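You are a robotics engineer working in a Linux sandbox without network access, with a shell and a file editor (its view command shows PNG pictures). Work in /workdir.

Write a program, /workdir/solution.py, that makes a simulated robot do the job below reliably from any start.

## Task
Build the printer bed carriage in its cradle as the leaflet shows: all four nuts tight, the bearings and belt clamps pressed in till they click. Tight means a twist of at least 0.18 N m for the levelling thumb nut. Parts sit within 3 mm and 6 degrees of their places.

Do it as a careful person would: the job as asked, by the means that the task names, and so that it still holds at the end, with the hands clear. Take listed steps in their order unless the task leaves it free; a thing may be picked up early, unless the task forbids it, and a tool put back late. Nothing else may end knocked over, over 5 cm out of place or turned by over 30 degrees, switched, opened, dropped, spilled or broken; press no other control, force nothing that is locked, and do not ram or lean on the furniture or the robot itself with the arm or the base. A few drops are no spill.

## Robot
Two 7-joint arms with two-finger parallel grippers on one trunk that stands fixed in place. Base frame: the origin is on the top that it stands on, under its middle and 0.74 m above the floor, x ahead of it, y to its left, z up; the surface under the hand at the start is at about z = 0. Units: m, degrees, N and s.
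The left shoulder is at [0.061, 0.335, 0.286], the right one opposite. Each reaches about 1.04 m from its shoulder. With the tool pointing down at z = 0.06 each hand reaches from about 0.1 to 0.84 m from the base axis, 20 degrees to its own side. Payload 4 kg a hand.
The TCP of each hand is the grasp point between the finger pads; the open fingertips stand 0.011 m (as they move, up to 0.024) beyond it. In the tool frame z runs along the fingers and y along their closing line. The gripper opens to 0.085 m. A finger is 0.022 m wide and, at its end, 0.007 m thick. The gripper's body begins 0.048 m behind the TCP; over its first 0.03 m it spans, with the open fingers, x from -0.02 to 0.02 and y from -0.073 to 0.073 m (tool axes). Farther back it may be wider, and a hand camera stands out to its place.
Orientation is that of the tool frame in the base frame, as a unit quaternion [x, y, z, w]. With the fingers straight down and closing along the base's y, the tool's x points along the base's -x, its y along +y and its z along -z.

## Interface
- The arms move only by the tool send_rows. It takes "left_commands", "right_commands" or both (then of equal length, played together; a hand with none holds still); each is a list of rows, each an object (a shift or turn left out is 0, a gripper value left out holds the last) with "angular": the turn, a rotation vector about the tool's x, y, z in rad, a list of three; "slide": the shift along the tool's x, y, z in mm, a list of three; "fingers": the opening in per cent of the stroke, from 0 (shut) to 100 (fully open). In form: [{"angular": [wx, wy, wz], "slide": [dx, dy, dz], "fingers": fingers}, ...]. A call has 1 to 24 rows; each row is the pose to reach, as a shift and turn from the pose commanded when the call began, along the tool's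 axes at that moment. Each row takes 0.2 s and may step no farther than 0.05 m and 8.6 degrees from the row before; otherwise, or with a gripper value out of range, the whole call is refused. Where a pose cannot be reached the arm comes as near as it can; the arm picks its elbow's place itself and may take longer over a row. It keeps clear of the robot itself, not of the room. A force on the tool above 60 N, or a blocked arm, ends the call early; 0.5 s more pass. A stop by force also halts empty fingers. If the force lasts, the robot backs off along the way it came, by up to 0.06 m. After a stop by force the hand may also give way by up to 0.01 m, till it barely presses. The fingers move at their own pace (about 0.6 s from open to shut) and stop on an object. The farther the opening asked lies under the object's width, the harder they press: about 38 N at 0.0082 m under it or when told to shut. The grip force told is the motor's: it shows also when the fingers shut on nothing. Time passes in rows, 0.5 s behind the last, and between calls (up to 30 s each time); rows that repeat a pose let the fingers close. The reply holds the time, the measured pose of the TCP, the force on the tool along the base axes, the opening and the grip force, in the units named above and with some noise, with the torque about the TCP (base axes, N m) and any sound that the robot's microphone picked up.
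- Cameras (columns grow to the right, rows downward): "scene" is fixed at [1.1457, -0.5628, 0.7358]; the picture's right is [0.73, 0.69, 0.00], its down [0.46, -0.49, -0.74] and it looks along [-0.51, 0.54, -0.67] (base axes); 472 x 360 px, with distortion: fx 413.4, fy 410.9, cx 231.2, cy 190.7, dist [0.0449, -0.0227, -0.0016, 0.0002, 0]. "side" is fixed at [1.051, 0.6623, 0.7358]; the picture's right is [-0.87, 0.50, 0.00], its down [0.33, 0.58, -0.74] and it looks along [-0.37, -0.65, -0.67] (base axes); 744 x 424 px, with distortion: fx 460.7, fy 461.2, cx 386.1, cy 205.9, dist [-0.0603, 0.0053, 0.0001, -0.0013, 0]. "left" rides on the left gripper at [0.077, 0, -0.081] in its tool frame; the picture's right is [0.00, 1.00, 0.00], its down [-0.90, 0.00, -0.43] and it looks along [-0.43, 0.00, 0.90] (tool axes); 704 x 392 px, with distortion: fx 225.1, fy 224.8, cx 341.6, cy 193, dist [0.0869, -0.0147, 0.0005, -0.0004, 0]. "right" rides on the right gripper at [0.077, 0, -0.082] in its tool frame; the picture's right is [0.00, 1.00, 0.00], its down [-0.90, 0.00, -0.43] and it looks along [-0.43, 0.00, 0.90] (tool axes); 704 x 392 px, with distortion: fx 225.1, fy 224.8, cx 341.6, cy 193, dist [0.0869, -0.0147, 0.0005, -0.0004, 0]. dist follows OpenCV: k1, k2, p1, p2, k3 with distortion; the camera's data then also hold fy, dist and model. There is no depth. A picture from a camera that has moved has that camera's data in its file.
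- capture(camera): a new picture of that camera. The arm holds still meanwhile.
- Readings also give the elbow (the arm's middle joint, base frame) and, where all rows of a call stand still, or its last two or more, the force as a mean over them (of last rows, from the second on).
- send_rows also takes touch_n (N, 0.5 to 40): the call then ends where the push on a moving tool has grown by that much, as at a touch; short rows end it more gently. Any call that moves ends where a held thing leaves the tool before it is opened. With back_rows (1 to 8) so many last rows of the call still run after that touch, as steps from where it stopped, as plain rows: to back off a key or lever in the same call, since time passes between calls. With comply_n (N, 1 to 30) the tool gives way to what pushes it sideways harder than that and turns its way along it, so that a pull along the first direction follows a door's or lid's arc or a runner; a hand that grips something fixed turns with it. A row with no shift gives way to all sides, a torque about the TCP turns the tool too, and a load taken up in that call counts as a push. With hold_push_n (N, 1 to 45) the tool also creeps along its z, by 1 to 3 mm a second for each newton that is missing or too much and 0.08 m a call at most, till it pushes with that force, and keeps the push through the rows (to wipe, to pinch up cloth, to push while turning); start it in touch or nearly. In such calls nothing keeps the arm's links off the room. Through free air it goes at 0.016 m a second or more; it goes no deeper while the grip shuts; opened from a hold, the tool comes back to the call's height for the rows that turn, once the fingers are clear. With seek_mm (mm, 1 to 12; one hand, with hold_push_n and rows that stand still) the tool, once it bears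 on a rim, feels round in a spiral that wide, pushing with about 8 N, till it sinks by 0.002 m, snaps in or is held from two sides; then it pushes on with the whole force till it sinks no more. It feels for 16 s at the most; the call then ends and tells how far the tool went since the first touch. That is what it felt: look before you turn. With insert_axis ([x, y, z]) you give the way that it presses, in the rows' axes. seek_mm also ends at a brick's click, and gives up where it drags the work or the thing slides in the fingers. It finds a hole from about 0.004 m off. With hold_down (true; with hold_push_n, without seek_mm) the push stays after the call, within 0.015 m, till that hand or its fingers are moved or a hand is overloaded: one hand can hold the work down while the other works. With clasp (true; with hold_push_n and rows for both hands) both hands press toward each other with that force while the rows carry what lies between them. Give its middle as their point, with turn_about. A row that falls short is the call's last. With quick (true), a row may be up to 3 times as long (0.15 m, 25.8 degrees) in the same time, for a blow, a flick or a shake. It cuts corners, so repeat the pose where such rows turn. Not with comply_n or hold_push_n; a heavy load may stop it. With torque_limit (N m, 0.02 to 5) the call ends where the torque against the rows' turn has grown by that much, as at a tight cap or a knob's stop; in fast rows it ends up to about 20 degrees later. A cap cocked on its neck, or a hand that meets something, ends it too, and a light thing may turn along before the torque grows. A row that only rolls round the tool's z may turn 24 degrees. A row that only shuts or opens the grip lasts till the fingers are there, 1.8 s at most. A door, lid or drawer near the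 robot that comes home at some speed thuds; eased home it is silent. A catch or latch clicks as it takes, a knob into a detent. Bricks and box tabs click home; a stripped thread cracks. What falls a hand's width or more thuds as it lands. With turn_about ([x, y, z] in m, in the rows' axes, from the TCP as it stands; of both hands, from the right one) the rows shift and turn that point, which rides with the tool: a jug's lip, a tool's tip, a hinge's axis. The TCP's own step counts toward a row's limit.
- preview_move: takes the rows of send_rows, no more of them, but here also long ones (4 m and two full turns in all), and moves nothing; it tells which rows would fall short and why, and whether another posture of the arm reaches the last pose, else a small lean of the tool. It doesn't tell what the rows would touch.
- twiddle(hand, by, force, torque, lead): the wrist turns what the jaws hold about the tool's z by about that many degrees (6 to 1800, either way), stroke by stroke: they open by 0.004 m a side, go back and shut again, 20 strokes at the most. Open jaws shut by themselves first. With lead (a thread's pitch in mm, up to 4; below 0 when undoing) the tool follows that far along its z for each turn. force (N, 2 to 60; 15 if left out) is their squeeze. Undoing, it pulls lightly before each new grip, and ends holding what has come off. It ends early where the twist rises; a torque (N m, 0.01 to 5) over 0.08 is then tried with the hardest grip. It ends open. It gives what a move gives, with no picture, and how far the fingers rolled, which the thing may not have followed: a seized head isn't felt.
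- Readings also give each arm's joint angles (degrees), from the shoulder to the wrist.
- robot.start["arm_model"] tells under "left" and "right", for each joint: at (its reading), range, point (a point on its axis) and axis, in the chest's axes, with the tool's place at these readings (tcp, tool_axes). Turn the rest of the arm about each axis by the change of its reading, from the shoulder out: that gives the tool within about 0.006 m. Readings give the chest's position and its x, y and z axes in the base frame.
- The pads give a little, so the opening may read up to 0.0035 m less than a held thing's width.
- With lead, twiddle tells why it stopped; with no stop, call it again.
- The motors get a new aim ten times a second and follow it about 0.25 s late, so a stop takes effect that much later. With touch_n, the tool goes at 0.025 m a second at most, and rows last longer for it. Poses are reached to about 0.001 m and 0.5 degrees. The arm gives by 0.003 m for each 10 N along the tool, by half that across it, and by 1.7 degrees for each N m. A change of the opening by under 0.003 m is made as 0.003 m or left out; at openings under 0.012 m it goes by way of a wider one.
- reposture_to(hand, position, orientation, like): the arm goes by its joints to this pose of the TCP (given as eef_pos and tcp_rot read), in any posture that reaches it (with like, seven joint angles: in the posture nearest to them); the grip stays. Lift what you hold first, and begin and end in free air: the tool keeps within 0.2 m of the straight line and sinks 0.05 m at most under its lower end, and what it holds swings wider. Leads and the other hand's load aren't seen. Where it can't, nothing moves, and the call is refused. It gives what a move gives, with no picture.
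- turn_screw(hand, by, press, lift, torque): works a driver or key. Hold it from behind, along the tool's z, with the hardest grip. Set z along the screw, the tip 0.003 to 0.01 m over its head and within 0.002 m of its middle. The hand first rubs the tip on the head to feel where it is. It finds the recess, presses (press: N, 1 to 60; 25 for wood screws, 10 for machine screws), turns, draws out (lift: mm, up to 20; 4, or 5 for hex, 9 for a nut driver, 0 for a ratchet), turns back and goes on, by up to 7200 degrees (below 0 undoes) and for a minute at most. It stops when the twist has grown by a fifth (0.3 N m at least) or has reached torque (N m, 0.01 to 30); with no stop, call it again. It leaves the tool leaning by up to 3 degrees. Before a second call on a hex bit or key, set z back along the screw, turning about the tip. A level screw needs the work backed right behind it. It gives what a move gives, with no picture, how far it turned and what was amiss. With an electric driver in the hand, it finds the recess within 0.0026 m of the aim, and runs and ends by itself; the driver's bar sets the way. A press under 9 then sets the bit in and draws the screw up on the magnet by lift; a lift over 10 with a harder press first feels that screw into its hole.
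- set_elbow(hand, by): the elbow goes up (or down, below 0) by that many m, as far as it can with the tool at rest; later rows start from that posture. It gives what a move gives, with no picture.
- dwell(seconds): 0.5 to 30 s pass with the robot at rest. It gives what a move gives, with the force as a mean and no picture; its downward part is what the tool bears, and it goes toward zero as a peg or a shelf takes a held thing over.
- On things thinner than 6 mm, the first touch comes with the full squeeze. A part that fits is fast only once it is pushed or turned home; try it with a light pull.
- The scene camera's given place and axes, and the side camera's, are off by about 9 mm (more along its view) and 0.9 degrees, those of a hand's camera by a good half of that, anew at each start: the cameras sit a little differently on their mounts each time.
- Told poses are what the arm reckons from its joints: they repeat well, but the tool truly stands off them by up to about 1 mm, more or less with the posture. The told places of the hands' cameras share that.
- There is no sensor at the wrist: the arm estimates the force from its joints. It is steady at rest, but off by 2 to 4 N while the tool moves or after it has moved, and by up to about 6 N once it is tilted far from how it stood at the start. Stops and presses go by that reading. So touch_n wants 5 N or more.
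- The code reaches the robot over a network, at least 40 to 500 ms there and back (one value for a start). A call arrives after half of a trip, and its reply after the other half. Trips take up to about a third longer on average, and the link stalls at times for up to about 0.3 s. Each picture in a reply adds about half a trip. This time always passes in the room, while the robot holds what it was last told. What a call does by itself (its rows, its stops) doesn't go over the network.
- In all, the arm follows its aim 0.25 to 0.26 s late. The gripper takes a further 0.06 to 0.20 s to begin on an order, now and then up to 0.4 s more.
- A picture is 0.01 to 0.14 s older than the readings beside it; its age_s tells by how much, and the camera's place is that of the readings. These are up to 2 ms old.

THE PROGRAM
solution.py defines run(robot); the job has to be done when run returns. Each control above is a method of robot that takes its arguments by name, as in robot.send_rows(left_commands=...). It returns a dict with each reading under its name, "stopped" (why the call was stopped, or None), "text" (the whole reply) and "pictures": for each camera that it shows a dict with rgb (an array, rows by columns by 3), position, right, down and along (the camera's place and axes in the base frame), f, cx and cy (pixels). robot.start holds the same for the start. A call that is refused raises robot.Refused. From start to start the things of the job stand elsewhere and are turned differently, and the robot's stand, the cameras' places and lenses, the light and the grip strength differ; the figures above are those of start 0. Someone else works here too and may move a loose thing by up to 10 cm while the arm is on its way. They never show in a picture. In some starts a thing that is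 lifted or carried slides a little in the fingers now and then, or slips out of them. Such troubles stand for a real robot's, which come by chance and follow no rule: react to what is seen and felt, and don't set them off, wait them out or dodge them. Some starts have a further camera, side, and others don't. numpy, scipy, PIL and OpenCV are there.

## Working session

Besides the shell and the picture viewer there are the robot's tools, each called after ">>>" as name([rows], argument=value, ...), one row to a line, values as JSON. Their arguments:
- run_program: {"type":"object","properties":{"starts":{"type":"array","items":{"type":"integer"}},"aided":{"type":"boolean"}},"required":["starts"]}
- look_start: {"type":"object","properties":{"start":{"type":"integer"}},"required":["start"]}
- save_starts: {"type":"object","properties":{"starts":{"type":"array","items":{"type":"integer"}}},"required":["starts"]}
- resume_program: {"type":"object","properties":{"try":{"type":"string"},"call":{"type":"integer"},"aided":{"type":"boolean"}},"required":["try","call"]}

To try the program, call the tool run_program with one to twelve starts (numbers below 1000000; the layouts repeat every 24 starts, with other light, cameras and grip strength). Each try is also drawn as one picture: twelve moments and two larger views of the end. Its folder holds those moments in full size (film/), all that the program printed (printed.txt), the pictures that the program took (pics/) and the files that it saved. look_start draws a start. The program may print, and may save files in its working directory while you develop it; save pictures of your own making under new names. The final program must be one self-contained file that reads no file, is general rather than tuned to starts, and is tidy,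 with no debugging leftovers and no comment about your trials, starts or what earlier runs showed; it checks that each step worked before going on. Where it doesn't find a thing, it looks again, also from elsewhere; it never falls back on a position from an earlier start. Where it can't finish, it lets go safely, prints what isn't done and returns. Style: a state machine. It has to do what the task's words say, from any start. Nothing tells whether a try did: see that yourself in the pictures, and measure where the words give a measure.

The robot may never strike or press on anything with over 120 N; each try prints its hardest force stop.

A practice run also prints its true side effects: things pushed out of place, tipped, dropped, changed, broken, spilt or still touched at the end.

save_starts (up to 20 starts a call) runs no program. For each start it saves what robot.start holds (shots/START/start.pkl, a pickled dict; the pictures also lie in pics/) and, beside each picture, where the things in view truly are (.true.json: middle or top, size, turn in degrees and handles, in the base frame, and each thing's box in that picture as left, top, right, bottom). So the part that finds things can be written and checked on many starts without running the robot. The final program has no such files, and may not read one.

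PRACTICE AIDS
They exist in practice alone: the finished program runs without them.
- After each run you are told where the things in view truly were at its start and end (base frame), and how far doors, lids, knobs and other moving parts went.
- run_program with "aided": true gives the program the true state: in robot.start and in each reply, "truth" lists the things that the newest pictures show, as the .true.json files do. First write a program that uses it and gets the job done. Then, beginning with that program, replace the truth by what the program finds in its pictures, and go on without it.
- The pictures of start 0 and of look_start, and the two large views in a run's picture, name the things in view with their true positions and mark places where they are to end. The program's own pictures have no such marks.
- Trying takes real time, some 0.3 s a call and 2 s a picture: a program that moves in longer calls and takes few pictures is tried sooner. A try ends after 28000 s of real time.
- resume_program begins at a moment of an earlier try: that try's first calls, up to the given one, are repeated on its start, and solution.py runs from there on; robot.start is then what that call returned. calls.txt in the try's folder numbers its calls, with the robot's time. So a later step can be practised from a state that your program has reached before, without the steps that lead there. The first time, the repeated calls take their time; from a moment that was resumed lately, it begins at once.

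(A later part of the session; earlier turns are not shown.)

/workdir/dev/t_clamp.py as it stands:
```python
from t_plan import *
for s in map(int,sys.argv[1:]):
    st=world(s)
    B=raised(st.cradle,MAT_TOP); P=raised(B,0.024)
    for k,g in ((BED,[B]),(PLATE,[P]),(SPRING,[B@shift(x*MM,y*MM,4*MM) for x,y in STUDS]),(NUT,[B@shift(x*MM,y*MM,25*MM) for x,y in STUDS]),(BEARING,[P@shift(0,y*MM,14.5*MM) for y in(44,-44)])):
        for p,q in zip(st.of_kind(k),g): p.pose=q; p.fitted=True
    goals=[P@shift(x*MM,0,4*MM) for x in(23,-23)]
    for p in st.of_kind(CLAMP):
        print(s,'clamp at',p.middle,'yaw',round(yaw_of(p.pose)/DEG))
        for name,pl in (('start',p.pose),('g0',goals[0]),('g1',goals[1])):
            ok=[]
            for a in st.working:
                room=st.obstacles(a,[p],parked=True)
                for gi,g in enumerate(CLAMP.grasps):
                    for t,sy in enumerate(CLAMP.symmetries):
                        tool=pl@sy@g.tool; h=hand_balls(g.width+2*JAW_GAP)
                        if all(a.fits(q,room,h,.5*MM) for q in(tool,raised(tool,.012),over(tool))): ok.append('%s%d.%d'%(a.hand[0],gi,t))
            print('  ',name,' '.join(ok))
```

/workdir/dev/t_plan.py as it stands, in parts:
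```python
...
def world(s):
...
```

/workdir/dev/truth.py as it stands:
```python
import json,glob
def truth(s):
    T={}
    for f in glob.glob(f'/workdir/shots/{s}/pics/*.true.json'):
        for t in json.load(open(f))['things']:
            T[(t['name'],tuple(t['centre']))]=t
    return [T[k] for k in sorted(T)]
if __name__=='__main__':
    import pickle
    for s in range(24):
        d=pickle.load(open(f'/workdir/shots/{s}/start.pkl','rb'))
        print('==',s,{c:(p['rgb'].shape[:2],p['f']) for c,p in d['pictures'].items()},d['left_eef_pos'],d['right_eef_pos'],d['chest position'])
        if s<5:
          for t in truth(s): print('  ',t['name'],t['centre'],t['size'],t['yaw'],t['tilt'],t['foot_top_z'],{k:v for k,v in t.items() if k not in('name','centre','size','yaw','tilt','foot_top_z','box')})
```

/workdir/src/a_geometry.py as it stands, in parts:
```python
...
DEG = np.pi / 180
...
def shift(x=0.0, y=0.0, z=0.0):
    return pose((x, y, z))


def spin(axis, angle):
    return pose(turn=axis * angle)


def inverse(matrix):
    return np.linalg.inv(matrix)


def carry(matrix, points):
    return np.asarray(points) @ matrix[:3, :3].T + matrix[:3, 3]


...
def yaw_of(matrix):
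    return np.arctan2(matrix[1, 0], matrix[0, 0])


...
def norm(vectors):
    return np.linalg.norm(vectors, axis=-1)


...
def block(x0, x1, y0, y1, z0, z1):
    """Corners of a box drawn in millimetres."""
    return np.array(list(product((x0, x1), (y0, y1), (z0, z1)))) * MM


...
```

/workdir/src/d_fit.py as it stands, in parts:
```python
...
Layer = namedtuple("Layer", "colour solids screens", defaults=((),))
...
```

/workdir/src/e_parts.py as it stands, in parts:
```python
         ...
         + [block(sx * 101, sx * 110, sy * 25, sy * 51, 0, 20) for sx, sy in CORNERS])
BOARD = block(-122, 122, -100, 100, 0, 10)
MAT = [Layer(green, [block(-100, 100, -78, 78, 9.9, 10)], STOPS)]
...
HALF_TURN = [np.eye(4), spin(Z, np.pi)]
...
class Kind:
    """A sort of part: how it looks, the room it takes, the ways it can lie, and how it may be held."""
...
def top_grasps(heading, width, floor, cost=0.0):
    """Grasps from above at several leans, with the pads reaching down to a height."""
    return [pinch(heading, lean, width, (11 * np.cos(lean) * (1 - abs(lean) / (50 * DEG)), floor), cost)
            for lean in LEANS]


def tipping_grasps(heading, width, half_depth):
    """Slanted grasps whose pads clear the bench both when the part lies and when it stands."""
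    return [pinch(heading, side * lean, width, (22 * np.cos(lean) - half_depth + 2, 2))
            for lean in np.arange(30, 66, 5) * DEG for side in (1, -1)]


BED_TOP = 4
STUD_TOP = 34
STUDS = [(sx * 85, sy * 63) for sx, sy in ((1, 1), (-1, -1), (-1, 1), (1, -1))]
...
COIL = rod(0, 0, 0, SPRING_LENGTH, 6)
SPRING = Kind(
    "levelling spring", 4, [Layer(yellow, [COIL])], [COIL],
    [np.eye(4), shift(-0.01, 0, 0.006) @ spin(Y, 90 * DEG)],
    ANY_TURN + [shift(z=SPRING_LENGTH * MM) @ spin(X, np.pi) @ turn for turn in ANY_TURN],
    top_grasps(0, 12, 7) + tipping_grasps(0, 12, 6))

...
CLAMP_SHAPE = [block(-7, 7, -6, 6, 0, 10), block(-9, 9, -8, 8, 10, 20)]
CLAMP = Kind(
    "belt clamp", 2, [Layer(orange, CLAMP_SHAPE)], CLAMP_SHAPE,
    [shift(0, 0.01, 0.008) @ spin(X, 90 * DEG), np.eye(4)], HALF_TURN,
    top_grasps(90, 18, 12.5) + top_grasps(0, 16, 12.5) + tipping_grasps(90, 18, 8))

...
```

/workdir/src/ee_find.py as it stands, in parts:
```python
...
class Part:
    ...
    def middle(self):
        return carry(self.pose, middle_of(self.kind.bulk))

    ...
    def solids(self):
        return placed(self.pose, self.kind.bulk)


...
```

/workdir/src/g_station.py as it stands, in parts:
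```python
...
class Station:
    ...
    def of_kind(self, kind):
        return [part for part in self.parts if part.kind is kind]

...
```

```bash
cd /workdir && python3 - <<'EOF'
import re
p='src/e_parts.py'; s=open(p).read()
s=s.replace('''BED_TOP = 4
STUD_TOP''','''def lying_grasps(lying, grasps):
    """Grasps that are drawn for a part as it lies, in the part's own frame."""
    return [grasp._replace(tool=inverse(lying) @ grasp.tool) for grasp in grasps]


BED_TOP = 4
STUD_TOP''')
s=s.replace('''SPRING = Kind(
    "levelling spring", 4, [Layer(yellow, [COIL])], [COIL],
    [np.eye(4), shift(-0.01, 0, 0.006) @ spin(Y, 90 * DEG)],''','''COIL_LYING = shift(-0.01, 0, 0.006) @ spin(Y, 90 * DEG)
SPRING = Kind(
    "levelling spring", 4, [Layer(yellow, [COIL])], [COIL],
    [np.eye(4), COIL_LYING],''')
s=s.replace('''top_grasps(0, 12, 7) + tipping_grasps(0, 12, 6))''','''top_grasps(0, 12, 7) + tipping_grasps(0, 12, 6) + lying_grasps(COIL_LYING, top_grasps(0, 12, 1.5)))''')
s=s.replace('''CLAMP = Kind(
    "belt clamp", 2, [Layer(orange, CLAMP_SHAPE)], CLAMP_SHAPE,
    [shift(0, 0.01, 0.008) @ spin(X, 90 * DEG), np.eye(4)], HALF_TURN,
    top_grasps(90, 18, 12.5) + top_grasps(0, 16, 12.5) + tipping_grasps(90, 18, 8))''','''CLAMP_LYING = shift(0, 0.013, 0.008) @ spin(X, 90 * DEG)
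CLAMP = Kind(
    "belt clamp", 2, [Layer(orange, CLAMP_SHAPE)], CLAMP_SHAPE,
    [CLAMP_LYING, np.eye(4)], HALF_TURN,
    top_grasps(90, 18, 12.5) + top_grasps(0, 16, 12.5) + tipping_grasps(90, 18, 8)
    + lying_grasps(CLAMP_LYING, top_grasps(90, 18, 2) + top_grasps(0, 20, 2, cost=0.5)))''')
open(p,'w').write(s)
EOF
cd dev && (python3 t_plan.py 0 1 2 3 4 5 6 7 8 9 10 11 > /tmp/p1.txt & python3 t_plan.py 12 13 14 15 16 17 18 19 20 21 22 23 > /tmp/p2.txt; wait); cat /tmp/p1.txt /tmp/p2.txt | grep -v '^heated\|^carriage' | awk '{print}' | sed 's/ [0-9]\.[0-9]//g' | cut -c1-600
```

```text
0 BED | r w31 15>15 | SPR | r w12 0>0 | l w12 0>0 | r w12 15>15 | l w12 7>7 | PLA | l w67 7>7 | NUT | r w31 15>15 | r w31 0>0 | l w31 7>7 | l w31 0>0 | BEA | l w45 0>0 | r w45 -30>-30 | CLA | r* w18 -40>50 | l w18 7>7 | FAIL 3s
1 OUT | r w45 0>0 | BED | r w31 7>7 | SPR | r w12 -7>-7 | r w12 7>7 | r w12 15>15 | r w12 22>22 | PLA | l w67 22>22 | NUT | r w31 15>15 | r w31 0>0 | l w31 22>22 | l w31 7>7 | BEA | r w45 7>7 | r w45 15>15 | CLA | l* w18 50>-40 | r w18 8>7 | l* w18 60>-30 | r w18 15>15 3s
2 BED | r w31 7>7 | SPR | l w12 0>0 | r w12 0>0 | l w12 0>0 | r w12 7>7 | PLA | l w67 0>0 | NUT | r w31 15>15 | r w31 30>30 | l w31 -7>-7 | l w31 0>0 | BEA | l w45 -7>-7 | l w45 0>0 | CLA | r* w18 45>-45 | l w16 0>0 | FAIL 3s
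3 OUT | r w45 0>0 | BED | r w31 7>7 | SPR | r w12 0>0 | l w12 0>0 | r w12 15>15 | r w12 22>22 | PLA | l w67 15>15 | NUT | r w31 15>15 | r w31 0>0 | l w31 15>15 | l w31 30>30 | BEA | r w45 0>0 | r w45 15>15 | CLA | l* w18 -7>-7 | l* w18 60>-30 | r w18 8>7 | l* w18 0>0 | l* w18 60>-30 | r w18 8>7 4s
4 BED | r w31 15>15 | SPR | r w12 0>0 | l w12 0>0 | r w12 22>22 | r w12 30>30 | PLA | l w67 22>22 | NUT | r w31 22>22 | r w31 7>7 | l w31 22>22 | l w31 7>7 | BEA | r w45 7>7 | r w45 22>22 | CLA | l* w18 -7>-7 | l* w18 60>-30 | r w18 15>15 | l* w18 -45>45 | l w18 23>22 3s
5 OUT | l w45 30>30 | BED | r w31 15>15 | SPR | r w12 0>0 | r w12 7>7 | r w12 15>15 | r w12 30>30 | PLA | l w67 15>15 | NUT | r w31 15>15 | r w31 0>0 | l w31 22>22 | l w31 0>0 | BEA | r w45 7>7 | r w45 22>22 | CLA | l* w18 60>-30 | r w18 15>15 | l* w18 -40>50 | r w18 15>15 3s
6 OUT | l w45 7>7 | BED | r w31 15>15 | SPR | l w12 0>0 | r w12 0>0 | r w12 15>15 | l w12 30>30 | PLA | l w67 7>7 | NUT | r w31 15>15 | r w31 7>7 | l w31 -22>-22 | l w31 22>22 | BEA | l w45 0>0 | l w45 15>15 | CLA | l* w18 -45>45 | r w18 15>15 | r* w18 50>-40 | l w18 7>7 3s
7 OUT | r w45 -7>-7 | BED | r w31 -7>-7 | SPR | r w12 -22>-22 | r w12 0>0 | r w12 -7>-7 | r w12 -7>-7 | PLA | r w67 -15>-15 | NUT | r w31 -38>-38 | r w31 -38>-38 | r w31 -15>-15 | r w31 -15>-15 | BEA | r w45 -7>-7 | r w45 -7>-7 | CLA | r* w20 -30>-30 | r* w18 60>-30 | r w16 -7>-7 | r* w20 -30>-30 | r* w18 60>-30 | r w16 -8>-7 3s
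8 BED | r w31 7>7 | SPR | l w12 0>0 | l w12 0>0 | r w12 7>7 | r w12 22>22 | PLA | l w67 0>0 | NUT | r w31 7>7 | r w31 0>0 | l w31 -7>-7 | l w31 0>0 | BEA | l w45 0>0 | l w45 7>7 | CLA | r* w18 -40>50 | l w16 0>0 | FAIL 3s
9 BED | r* w22 7>7 | r w31 22>22 | SPR | l w12 0>0 | r w12 7>7 | l w12 15>15 | r w12 22>22 | PLA | l w67 7>7 | NUT | r w31 22>22 | r w31 15>15 | l w31 15>15 | l w31 0>0 | BEA | l w45 0>0 | r w45 45>45 | CLA | FAIL | l* w18 0>0 | r* w18 60>-30 | l w18 15>15 3s
10 OUT | r w45 15>15 | BED | r w22 7>7 | SPR | l w12 0>0 | r w12 0>0 | r w12 7>7 | r w12 30>30 | PLA | l w67 22>22 | NUT | r w31 7>7 | r w31 15>15 | l w31 -30>-30 | l w31 0>0 | BEA | r w45 0>0 | r w45 15>15 | CLA | l* w18 60>-30 | r w18 8>7 | l* w18 50>-40 | r w16 8>7 3s
11 BED | r w22 22>22 | SPR | l w12 0>0 | r w12 0>0 | r w12 15>15 | r w12 30>30 | PLA | l w67 7>7 | NUT | r w31 15>15 | r w31 38>38 | l w31 7>7 | l w31 15>15 | BEA | l w45 0>0 | l w45 7>7 | CLA | r* w18 -40>50 | l w18 0>0 | FAIL 3s
12 OUT | l w45 0>0 | BED | r w31 22>22 | SPR | r w12 7>7 | l w12 0>0 | r w12 22>22 | l w12 22>22 | PLA | l w67 7>7 | NUT | l w31 15>15 | l w31 0>0 | l w31 7>7 | l w31 7>7 | BEA | l w15 0>0 | l w45 7>7 | CLA | l* w18 -7>-7 | r* w18 60>-30 | l w16 0>0 | l* w18 -22>-22 | r* w18 60>-30 | l w16 8>7 4s
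13 BED | r w31 0>0 | SPR | r w12 -7>-7 | r w12 0>0 | r w12 7>7 | r w12 22>22 | PLA | l w67 22>22 | NUT | r w31 7>7 | r w31 0>0 | l w31 15>15 | l w31 0>0 | BEA | r w45 0>0 | r w45 15>15 | CLA | l* w18 -45>45 | r w18 0>0 | l* w18 -22>-22 | r* w18 55>-35 | r w18 7>7 3s
14 BED | r w31 7>7 | SPR | r w12 0>0 | r w12 7>7 | r w12 7>7 | r w12 22>22 | PLA | l w19 15>15 | NUT | r w31 15>15 | r w31 0>0 | l w31 15>15 | l w31 0>0 | BEA | r w45 0>0 | r w45 15>15 | CLA | l* w18 -7>-7 | l* w18 60>-30 | r w18 8>7 | l* w18 -45>45 | l w18 7>7 3s
15 OUT | l w45 7>7 | BED | r w31 15>15 | SPR | l w12 0>0 | r w12 0>0 | r w12 15>15 | r w12 30>30 | PLA | l w67 7>7 | NUT | r w31 15>15 | r w31 0>0 | l w31 15>15 | l w31 0>0 | BEA | r w45 7>7 | l w45 15>15 | CLA | l* w18 -45>45 | r w18 7>7 | r* w18 0>0 | r* w18 60>-30 | l w18 8>7 3s
16 BED | r w31 0>0 | SPR | r w12 0>0 | r w12 0>0 | r w12 0>0 | r w12 15>15 | PLA | l w67 7>7 | NUT | r w31 0>0 | r w31 15>15 | l w31 7>7 | l w31 0>0 | BEA | r w45 -7>-7 | r w45 7>7 | CLA | l* w18 -7>-7 | r* w18 60>-30 | r w16 0>0 | r* w18 7>7 | r* w18 55>-35 | r w16 0>0 4s
17 BED | r w31 0>0 | SPR | r w12 -15>-15 | l w12 15>15 | r w12 0>0 | r w12 15>15 | PLA | l w67 15>15 | NUT | r w31 0>0 | r w31 0>0 | r w31 7>7 | r w31 7>7 | BEA | r w45 -7>-7 | r w45 15>15 | CLA | l* w18 -45>45 | r w16 7>7 | l* w18 60>-30 | r w16 0>0 3s
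18 BED | r w31 22>22 | SPR | l w12 0>0 | r w12 0>0 | l w12 22>22 | r w12 22>22 | PLA | l w67 15>15 | NUT | r w31 22>22 | r w31 15>15 | l w31 22>22 | l w31 0>0 | BEA | r w45 7>7 | l w45 22>22 | CLA | l* w18 -45>45 | r w18 15>15 | l* w18 -45>45 | l w18 15>15 3s
19 OUT | r w45 0>0 | BED | r w31 7>7 | SPR | r w12 0>0 | r w12 0>0 | r w12 7>7 | r w12 22>22 | PLA | l w19 22>22 | NUT | r w31 7>7 | r w31 0>0 | l w31 15>15 | l w31 0>0 | BEA | r w45 0>0 | r w45 7>7 | CLA | r* w18 60>-30 | r w18 0>0 | l* w18 -40>50 | r w16 7>7 3s
20 BED | r w31 0>0 | SPR | l w12 7>7 | r w12 0>0 | r w12 0>0 | r w12 15>15 | PLA | l w67 7>7 | NUT | r w31 7>7 | r w31 0>0 | l w31 7>7 | l w31 0>0 | BEA | r w45 -7>-7 | r w45 7>7 | CLA | r* w18 -45>45 | l w18 0>0 | l* w20 -30>-30 | r* w18 55>-35 | r w16 0>0 4s
21 OUT | l w45 22>22 | BED | r w31 7>7 | SPR | l w12 0>0 | r w12 0>0 | r w12 15>15 | l w12 22>22 | PLA | l w67 7>7 | NUT | r w31 15>15 | r w31 15>15 | l w31 15>15 | l w31 0>0 | BEA | r w45 7>7 | l w45 22>22 | CLA | l* w18 -15>-15 | r* w18 60>-30 | l w18 7>7 | l* w18 -40>50 | r w18 7>7 3s
22 BED | r w31 0>0 | SPR | r w12 0>0 | l w12 0>0 | r w12 7>7 | r w12 22>22 | PLA | l w67 0>0 | NUT | r w31 7>7 | r w31 0>0 | l w31 -7>-7 | l w31 0>0 | BEA | l w15 0>0 | l w45 7>7 | CLA | r* w18 -7>-7 | l* w18 60>-30 | l w16 0>0 | l* w18 -45>45 | r w16 0>0 4s
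23 BED | r w31 0>0 | SPR | r w12 0>0 | r w12 0>0 | r w12 0>0 | l w12 15>15 | PLA | l w67 7>7 | NUT | r w31 7>7 | r w31 0>0 | l w31 -15>-15 | l w31 0>0 | BEA | r w45 0>0 | r w45 7>7 | CLA | FAIL | FAIL 3s
```

```bash
cd /workdir/dev && python3 t_clamp.py 0 2 8 9 11 23 | grep -v '   g[01]' | cut -c1-260
```

```text
0 clamp at [ 0.565 -0.025  0.008] yaw -10
   start l38.1 l39.0 l41.0 l42.0 l43.0 l44.0 l45.0 l46.0 l47.0 l48.0 l55.0 l56.0 l57.0 l58.0 l59.0 l60.0 l61.0 l62.0 r25.0 r27.0 r29.0 r31.0 r32.1 r33.0 r34.1 r35.0 r36.1 r37.0 r38.1 r39.0 r41.0 r42.0 r43.0 r44.0 r45.0 r46.0 r47.0 r48.0 r49.0 r50.0 r51.0 r54.0
0 clamp at [0.839 0.19  0.008] yaw 72
   start l41.0
2 clamp at [0.549 0.448 0.008] yaw -47
   start l30.1 l32.1 l34.1 l36.1 l37.0 l38.1 l39.0 l40.0 l41.0 l42.0 l43.0 l44.0 l45.0 l46.0 l47.0 l48.0 l49.0 l52.0 l53.0 l54.0 l55.0 l56.0 l57.0 l58.0 l59.0 l60.0 l61.0 l62.0 l63.0 r29.0 r30.1 r31.0 r51.0
2 clamp at [0.714 0.209 0.008] yaw 64
   start 
8 clamp at [0.4   0.107 0.008] yaw 74
   start l32.1 l34.1 l36.1 l38.1 l52.0 l53.0 l54.0 l55.0 l56.0 l57.0 l58.0 l59.0 l60.0 l61.0 l62.0 l63.0 r27.0 r29.0 r31.0 r32.1 r33.0 r34.1 r35.0 r36.1 r37.0 r38.1 r39.0 r46.0 r47.0 r48.0 r49.0 r50.0 r51.0 r53.0 r54.0 r55.0 r56.0 r57.0 r58.0 r59.0 r61.0 r62.0
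8 clamp at [0.753 0.14  0.008] yaw -28
   start 
9 clamp at [0.663 0.211 0.008] yaw -45
   start 
9 clamp at [0.712 0.26  0.008] yaw -108
   start l38.1 l39.0 l44.0 l45.0 l46.0 l47.0 l48.0 l54.0 l55.0 l56.0 l57.0 l58.0 l59.0 l60.0 l61.0
11 clamp at [0.571 0.038 0.008] yaw -95
   start l32.1 l33.0 l34.1 l35.0 l36.1 l37.0 l38.1 l39.0 l43.0 l44.0 l45.0 l46.0 l47.0 l48.0 l49.0 l50.0 r32.1 r33.0 r34.1 r35.0 r36.1 r37.0 r38.1 r39.0 r43.0 r44.0 r45.0 r46.0 r47.0 r48.0 r49.0 r50.0
11 clamp at [0.578 0.103 0.008] yaw 161
   start 
23 clamp at [ 0.529 -0.05   0.008] yaw 10
   start 
23 clamp at [0.654 0.105 0.008] yaw -60
   start 
```

```bash
cd /workdir/dev && cat > t_clamp2.py <<'EOF'
from t_plan import *
for s in map(int,sys.argv[1:]):
    st=world(s)
    for p in st.of_kind(CLAMP):
        c=carry(inverse(st.cradle),p.solids[0].tolist()+p.solids[1].tolist())*1e3
        print(s,'clamp in cradle frame x %.0f..%.0f y %.0f..%.0f'%(c[:,0].min(),c[:,0].max(),c[:,1].min(),c[:,1].max()),'yaw',round(yaw_of(p.pose)/DEG),'floor',[t['foot_top_z'] for t in truth(s) if t['name']=='belt clamp' and norm(p.middle[:2]-t['centre'][:2])<.01],
          'near',[(q.kind.name,round(norm(q.middle-p.middle)*1e3)) for q in st.parts if q is not p and norm(q.middle-p.middle)<.07])
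EOF
python3 t_clamp2.py 0 2 8 9 11 23; python3 - <<'EOF'
import sys; sys.path.insert(0,'/workdir/dev')
from truth import truth
for t in truth(23): print(t['name'],t['centre'],t['size'],t['yaw'],t['tilt'],t['foot_top_z'])
EOF
```

```text
0 clamp in cradle frame x -103..-80 y 116..136 yaw -10 floor [[0.0, 0.016]] near []
0 clamp in cradle frame x 112..133 y -161..-137 yaw 72 floor [[0.0, 0.016]] near []
2 clamp in cradle frame x 365..390 y 80..106 yaw -47 floor [[0.0, 0.016]] near []
2 clamp in cradle frame x 127..150 y -85..-60 yaw 64 floor [[0.0, 0.016]] near [('thumb nut', 53)]
8 clamp in cradle frame x 77..97 y 231..255 yaw 74 floor [[0.0, 0.016]] near []
8 clamp in cradle frame x 108..133 y -121..-97 yaw -28 floor [[0.0, 0.016]] near []
9 clamp in cradle frame x 118..144 y 47..72 yaw -45 floor [[0.0, 0.016]] near [('belt clamp', 69)]
9 clamp in cradle frame x 171..192 y -2..22 yaw -108 floor [[0.0, 0.016]] near [('belt clamp', 69)]
11 clamp in cradle frame x -44..-25 y 104..125 yaw -95 floor [[0.0, 0.016]] near [('belt clamp', 65)]
11 clamp in cradle frame x 19..43 y 96..117 yaw 161 floor [[0.0, 0.016]] near [('belt clamp', 65)]
23 clamp in cradle frame x -31..-8 y 98..118 yaw 10 floor [[0.0, 0.016]] near []
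23 clamp in cradle frame x 123..147 y -28..-3 yaw -60 floor [[0.0, 0.016]] near []
bearing rest [0.455, -0.245, 0.006] [0.06, 0.08, 0.012] 90.0 0 [0.0, 0.012]
belt clamp [0.529, -0.05, 0.008] [0.018, 0.016, 0.02] 10.0 90 [0.0, 0.016]
belt clamp [0.654, 0.105, 0.008] [0.018, 0.016, 0.02] -60.0 90 [0.0, 0.016]
carriage plate [0.701, 0.286, 0.009] [0.195, 0.151, 0.018] 104.0 0 [0.0, 0.018]
heated bed [0.702, -0.28, 0.017] [0.2, 0.156, 0.034] 18.0 0 [0.0, 0.034]
leaflet [0.289, -0.122, 0.133] [0.42, 0.193, 0.265] 86.0 0 [0.0, 0.265]
levelling spring [0.53, -0.247, 0.01] [0.012, 0.012, 0.02] -26.0 0 [0.0, 0.02]
levelling spring [0.531, -0.166, 0.01] [0.012, 0.012, 0.02] 171.0 0 [0.0, 0.02]
levelling spring [0.635, -0.486, 0.01] [0.012, 0.012, 0.02] 61.0 0 [0.0, 0.02]
levelling spring [0.756, 0.078, 0.01] [0.012, 0.012, 0.02] 175.0 0 [0.0, 0.02]
levelling thumb nut [0.392, 0.193, 0.007] [0.031, 0.031, 0.013] -62.0 0 [0.0, 0.013]
levelling thumb nut [0.465, 0.345, 0.007] [0.031, 0.031, 0.013] -123.0 0 [0.0, 0.013]
levelling thumb nut [0.494, 0.054, 0.007] [0.031, 0.031, 0.013] 22.0 0 [0.0, 0.013]
levelling thumb nut [0.516, 0.127, 0.007] [0.031, 0.031, 0.013] 91.0 0 [0.0, 0.013]
linear bearing [0.454, -0.064, 0.008] [0.045, 0.015, 0.015] -117.0 0 [0.0, 0.015]
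linear bearing [0.538, -0.3, 0.008] [0.045, 0.015, 0.015] 20.0 0 [0.0, 0.015]
```

```bash
cd /workdir && python3 - <<'EOF'
p='src/e_parts.py'; s=open(p).read()
s=s.replace('''    + lying_grasps(CLAMP_LYING, top_grasps(90, 18, 2) + top_grasps(0, 20, 2, cost=0.5)))''','''    + lying_grasps(CLAMP_LYING, top_grasps(90, 18, 2) + top_grasps(0, 20, 2, cost=0.5)
                   + top_grasps(90, 18, 11.2, cost=1.0) + top_grasps(0, 20, 11.2, cost=2.0)))''')
s=s.replace('BOARD = block(-122, 122, -100, 100, 0, 10)','BOARD = block(-121, 121, -99, 99, 0, 10)')
open(p,'w').write(s)
EOF
cd dev && python3 t_plan.py 0 2 8 9 11 23 | grep -v '^heated\|^carriage' | sed 's/.*CLA//' ; python3 t_clamp.py 0 2 8 9 11 23 | grep -v '   g[01]' | cut -c1-160
```

```text
 | r* w18 -40>50 4.3 | l w18 7>7 1.4 | FAIL 3s
 | r* w18 45>-45 4.1 | l w16 0>0 1.4 | l* w20 22>22 6.3 | r* w18 60>-30 3.7 | l w16 0>0 1.4 3s
 | r* w18 -40>50 4.1 | l w16 0>0 1.4 | l* w18 15>15 8.1 | l* w18 -45>45 3.8 | r w18 0>0 1.4 4s
 | l* w18 -7>-7 6.9 | r* w18 60>-30 3.5 | l w18 7>7 1.4 | l* w18 0>0 5.0 | r* w18 60>-30 3.5 | l w18 15>15 1.5 4s
 | r* w18 -40>50 4.3 | l w18 0>0 1.4 | l* w18 15>15 7.3 | r* w18 50>-40 3.7 | l w18 7>7 1.4 4s
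 | r* w18 0>0 7.0 | l* w18 55>-35 3.6 | r w16 0>0 1.4 | l* w18 0>0 6.9 | r* w18 55>-35 3.5 | r w16 0>0 1.4 4s
0 clamp at [ 0.565 -0.025  0.008] yaw -10
   start l38.1 l39.0 l41.0 l42.0 l43.0 l44.0 l45.0 l46.0 l47.0 l48.0 l55.0 l56.0 l57.0 l58.0 l59.0 l60.0 l61.0 l62.0 l64.0 l65.0 l66.0 l67.0 l68.0 l69.0 l70.0 l
0 clamp at [0.839 0.19  0.008] yaw 72
   start l41.0 l65.0
2 clamp at [0.549 0.448 0.008] yaw -47
   start l30.1 l32.1 l34.1 l36.1 l37.0 l38.1 l39.0 l40.0 l41.0 l42.0 l43.0 l44.0 l45.0 l46.0 l47.0 l48.0 l49.0 l52.0 l53.0 l54.0 l55.0 l56.0 l57.0 l58.0 l59.0 l
2 clamp at [0.714 0.209 0.008] yaw 64
   start l60.0 l66.0 l67.0 l68.0 l79.0 l80.0 l81.0 l82.0 l83.0 l84.0 l85.0 r85.0
8 clamp at [0.4   0.107 0.008] yaw 74
   start l32.1 l34.1 l36.1 l38.1 l52.0 l53.0 l54.0 l55.0 l56.0 l57.0 l58.0 l59.0 l60.0 l61.0 l62.0 l63.0 l69.0 l76.0 l77.0 l78.0 l79.0 l80.0 l81.0 l82.0 l83.0 l
8 clamp at [0.753 0.14  0.008] yaw -28
   start l69.0 l70.0 l71.0 l81.0 l82.0 r73.0
9 clamp at [0.663 0.211 0.008] yaw -45
   start l65.0 l66.0 l67.0 l68.0 l69.0 l82.0 l83.0 l84.0 l85.0 l86.0 l87.0
9 clamp at [0.712 0.26  0.008] yaw -108
   start l38.1 l39.0 l44.0 l45.0 l46.0 l47.0 l48.0 l54.0 l55.0 l56.0 l57.0 l58.0 l59.0 l60.0 l61.0 l68.0 l69.0 l70.0 l71.0 l72.0 l78.0 l79.0 l80.0 l81.0 l82.0 l
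11 clamp at [0.571 0.038 0.008] yaw -95
   start l32.1 l33.0 l34.1 l35.0 l36.1 l37.0 l38.1 l39.0 l43.0 l44.0 l45.0 l46.0 l47.0 l48.0 l49.0 l50.0 l67.0 l68.0 l69.0 l70.0 l71.0 l72.0 l73.0 l74.0 l76.0 l
11 clamp at [0.578 0.103 0.008] yaw 161
   start l64.0 l71.0 l72.0 l73.0 l74.0 r64.0 r76.0 r77.0 r81.0 r82.0
23 clamp at [ 0.529 -0.05   0.008] yaw 10
   start l64.0 l65.0 l66.0 l67.0 l68.0 l69.0 l70.0 l71.0 l72.0 l78.0 l79.0 l80.0 l81.0 l82.0 l83.0 l84.0 l85.0 l86.0 r64.0 r65.0 r66.0 r67.0 r68.0 r69.0 r70.0 r
23 clamp at [0.654 0.105 0.008] yaw -60
   start l67.0 l68.0 l69.0 l70.0 l71.0 l72.0 l73.0 l74.0 l75.0 l79.0 l80.0 l81.0 l82.0 l83.0 l84.0 l85.0 l86.0 l87.0 r70.0 r71.0 r72.0 r73.0
```

```bash
cd /workdir && python3 - <<'EOF'
p='src/e_parts.py'; s=open(p).read()
s=s.replace('''    + lying_grasps(CLAMP_LYING, top_grasps(90, 18, 2) + top_grasps(0, 20, 2, cost=0.5)
                   + top_grasps(90, 18, 11.2, cost=1.0) + top_grasps(0, 20, 11.2, cost=2.0)))''','''    + lying_grasps(CLAMP_LYING, top_grasps(90, 18, 2) + top_grasps(0, 20, 2, cost=0.5)
                   + top_grasps(90, 18, 11.2, cost=1.0) + top_grasps(0, 20, 11.2, cost=2.0)))''')
s=s.replace('''    """Grasps that are drawn for a part as it lies, in the part's own frame."""
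    return [grasp._replace(tool=inverse(lying) @ grasp.tool) for grasp in grasps]''','''    """Grasps that are drawn for a part as it lies, from either side, in the part's own frame."""
    return [grasp._replace(tool=inverse(lying) @ turn @ grasp.tool) for grasp in grasps for turn in HALF_TURN]''')
s=s.replace("CLAMP_LYING = shift(0, 0.013, 0.008)","CLAMP_LYING = shift(0, 0.01, 0.008)")
open(p,'w').write(s)
EOF
cd dev && (python3 t_plan.py 0 1 2 3 4 5 6 7 8 9 10 11 > /tmp/p1.txt & python3 t_plan.py 12 13 14 15 16 17 18 19 20 21 22 23 > /tmp/p2.txt; wait); cat /tmp/p1.txt /tmp/p2.txt | grep -v '^heated\|^carriage' | sed 's/ BED.*CLA//; s/OUT[^|]*|[^|]*|//'
```

```text
0 | r* w18 -40>50 4.3 | l w18 7>7 1.4 | l* w18 22>22 5.5 | r* w18 -45>45 3.8 | l w18 8>7 1.4 4s
1  | l* w18 50>-40 3.9 | r w18 8>7 1.4 | l* w18 60>-30 4.0 | r w18 15>15 1.5 4s
2 | r* w18 45>-45 4.1 | l w16 0>0 1.4 | l* w20 15>15 6.3 | r* w18 60>-30 3.7 | l w16 0>0 1.4 4s
3  | l* w18 -7>-7 5.0 | l* w18 60>-30 3.6 | r w18 8>7 1.4 | l* w18 0>0 5.0 | l* w18 60>-30 3.6 | r w18 8>7 1.5 5s
4 | l* w18 -7>-7 5.1 | l* w18 60>-30 3.7 | r w18 15>15 1.5 | l* w18 -45>45 4.3 | l w18 23>22 1.6 4s
5  | l* w18 60>-30 3.7 | r w18 15>15 1.5 | l* w18 -40>50 5.0 | r w18 15>15 1.6 4s
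6  | l* w18 -45>45 3.9 | r w18 15>15 1.5 | r* w18 50>-40 3.7 | l w18 7>7 1.4 4s
7  | r* w20 -30>-30 7.0 | r* w18 60>-30 3.9 | r w16 -7>-7 1.4 | r* w20 -30>-30 6.8 | r* w18 60>-30 3.9 | r w16 -8>-7 1.4 3s
8 | r* w18 -40>50 4.1 | l w16 0>0 1.4 | r* w18 30>30 7.8 | r* w18 55>-35 3.6 | r w18 0>0 1.4 5s
9 | l* w18 -7>-7 6.9 | r* w18 60>-30 3.5 | l w18 7>7 1.4 | l* w18 0>0 5.1 | r* w18 60>-30 3.5 | l w18 15>15 1.5 5s
10  | l* w18 60>-30 4.0 | r w18 8>7 1.4 | l* w18 50>-40 4.0 | r w16 8>7 1.4 4s
11 | r* w18 -40>50 4.3 | l w18 0>0 1.4 | l* w18 0>0 7.0 | r* w18 60>-30 3.6 | l w18 8>7 1.4 5s
12  | l* w18 -7>-7 4.9 | r* w18 60>-30 3.4 | l w16 0>0 1.4 | l* w18 0>0 4.9 | r* w18 60>-30 3.5 | l w16 7>7 1.4 5s
13 | l* w18 -45>45 4.0 | r w18 0>0 1.4 | l* w18 0>0 5.0 | r* w18 55>-35 3.6 | r w18 8>7 1.4 4s
14 | l* w18 -7>-7 5.0 | l* w18 60>-30 3.6 | r w18 8>7 1.4 | l* w18 -45>45 4.9 | l w18 7>7 1.5 4s
15  | l* w18 -45>45 4.0 | r w18 7>7 1.5 | r* w18 0>0 5.0 | r* w18 60>-30 3.6 | l w18 8>7 1.4 4s
16 | l* w18 -7>-7 4.9 | r* w18 60>-30 3.4 | r w16 0>0 1.4 | r* w18 7>7 5.1 | r* w18 55>-35 3.6 | r w16 0>0 1.4 4s
17 | l* w18 -45>45 4.2 | r w16 7>7 1.4 | l* w18 60>-30 3.8 | r w16 0>0 1.4 4s
18 | l* w18 -45>45 4.2 | r w18 15>15 1.7 | l* w18 -45>45 4.5 | l w18 15>15 1.5 4s
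19  | r* w18 60>-30 3.5 | r w18 0>0 1.4 | l* w18 -40>50 4.3 | r w16 7>7 1.5 4s
20 | r* w18 -45>45 3.9 | l w18 0>0 1.4 | l* w20 -15>-15 6.1 | r* w18 55>-35 3.6 | r w16 0>0 1.4 4s
21  | l* w18 0>0 4.9 | r* w18 60>-30 3.5 | l w18 7>7 1.4 | l* w18 -40>50 4.3 | r w18 7>7 1.4 4s
22 | r* w18 0>0 4.9 | l* w18 60>-30 3.5 | l w16 0>0 1.4 | l* w18 -45>45 3.8 | r w16 0>0 1.4 5s
23 | r* w18 0>0 7.0 | r* w18 55>-35 3.6 | r w16 0>0 1.4 | l* w18 0>0 6.9 | r* w18 55>-35 3.5 | r w16 0>0 1.4 6s
```

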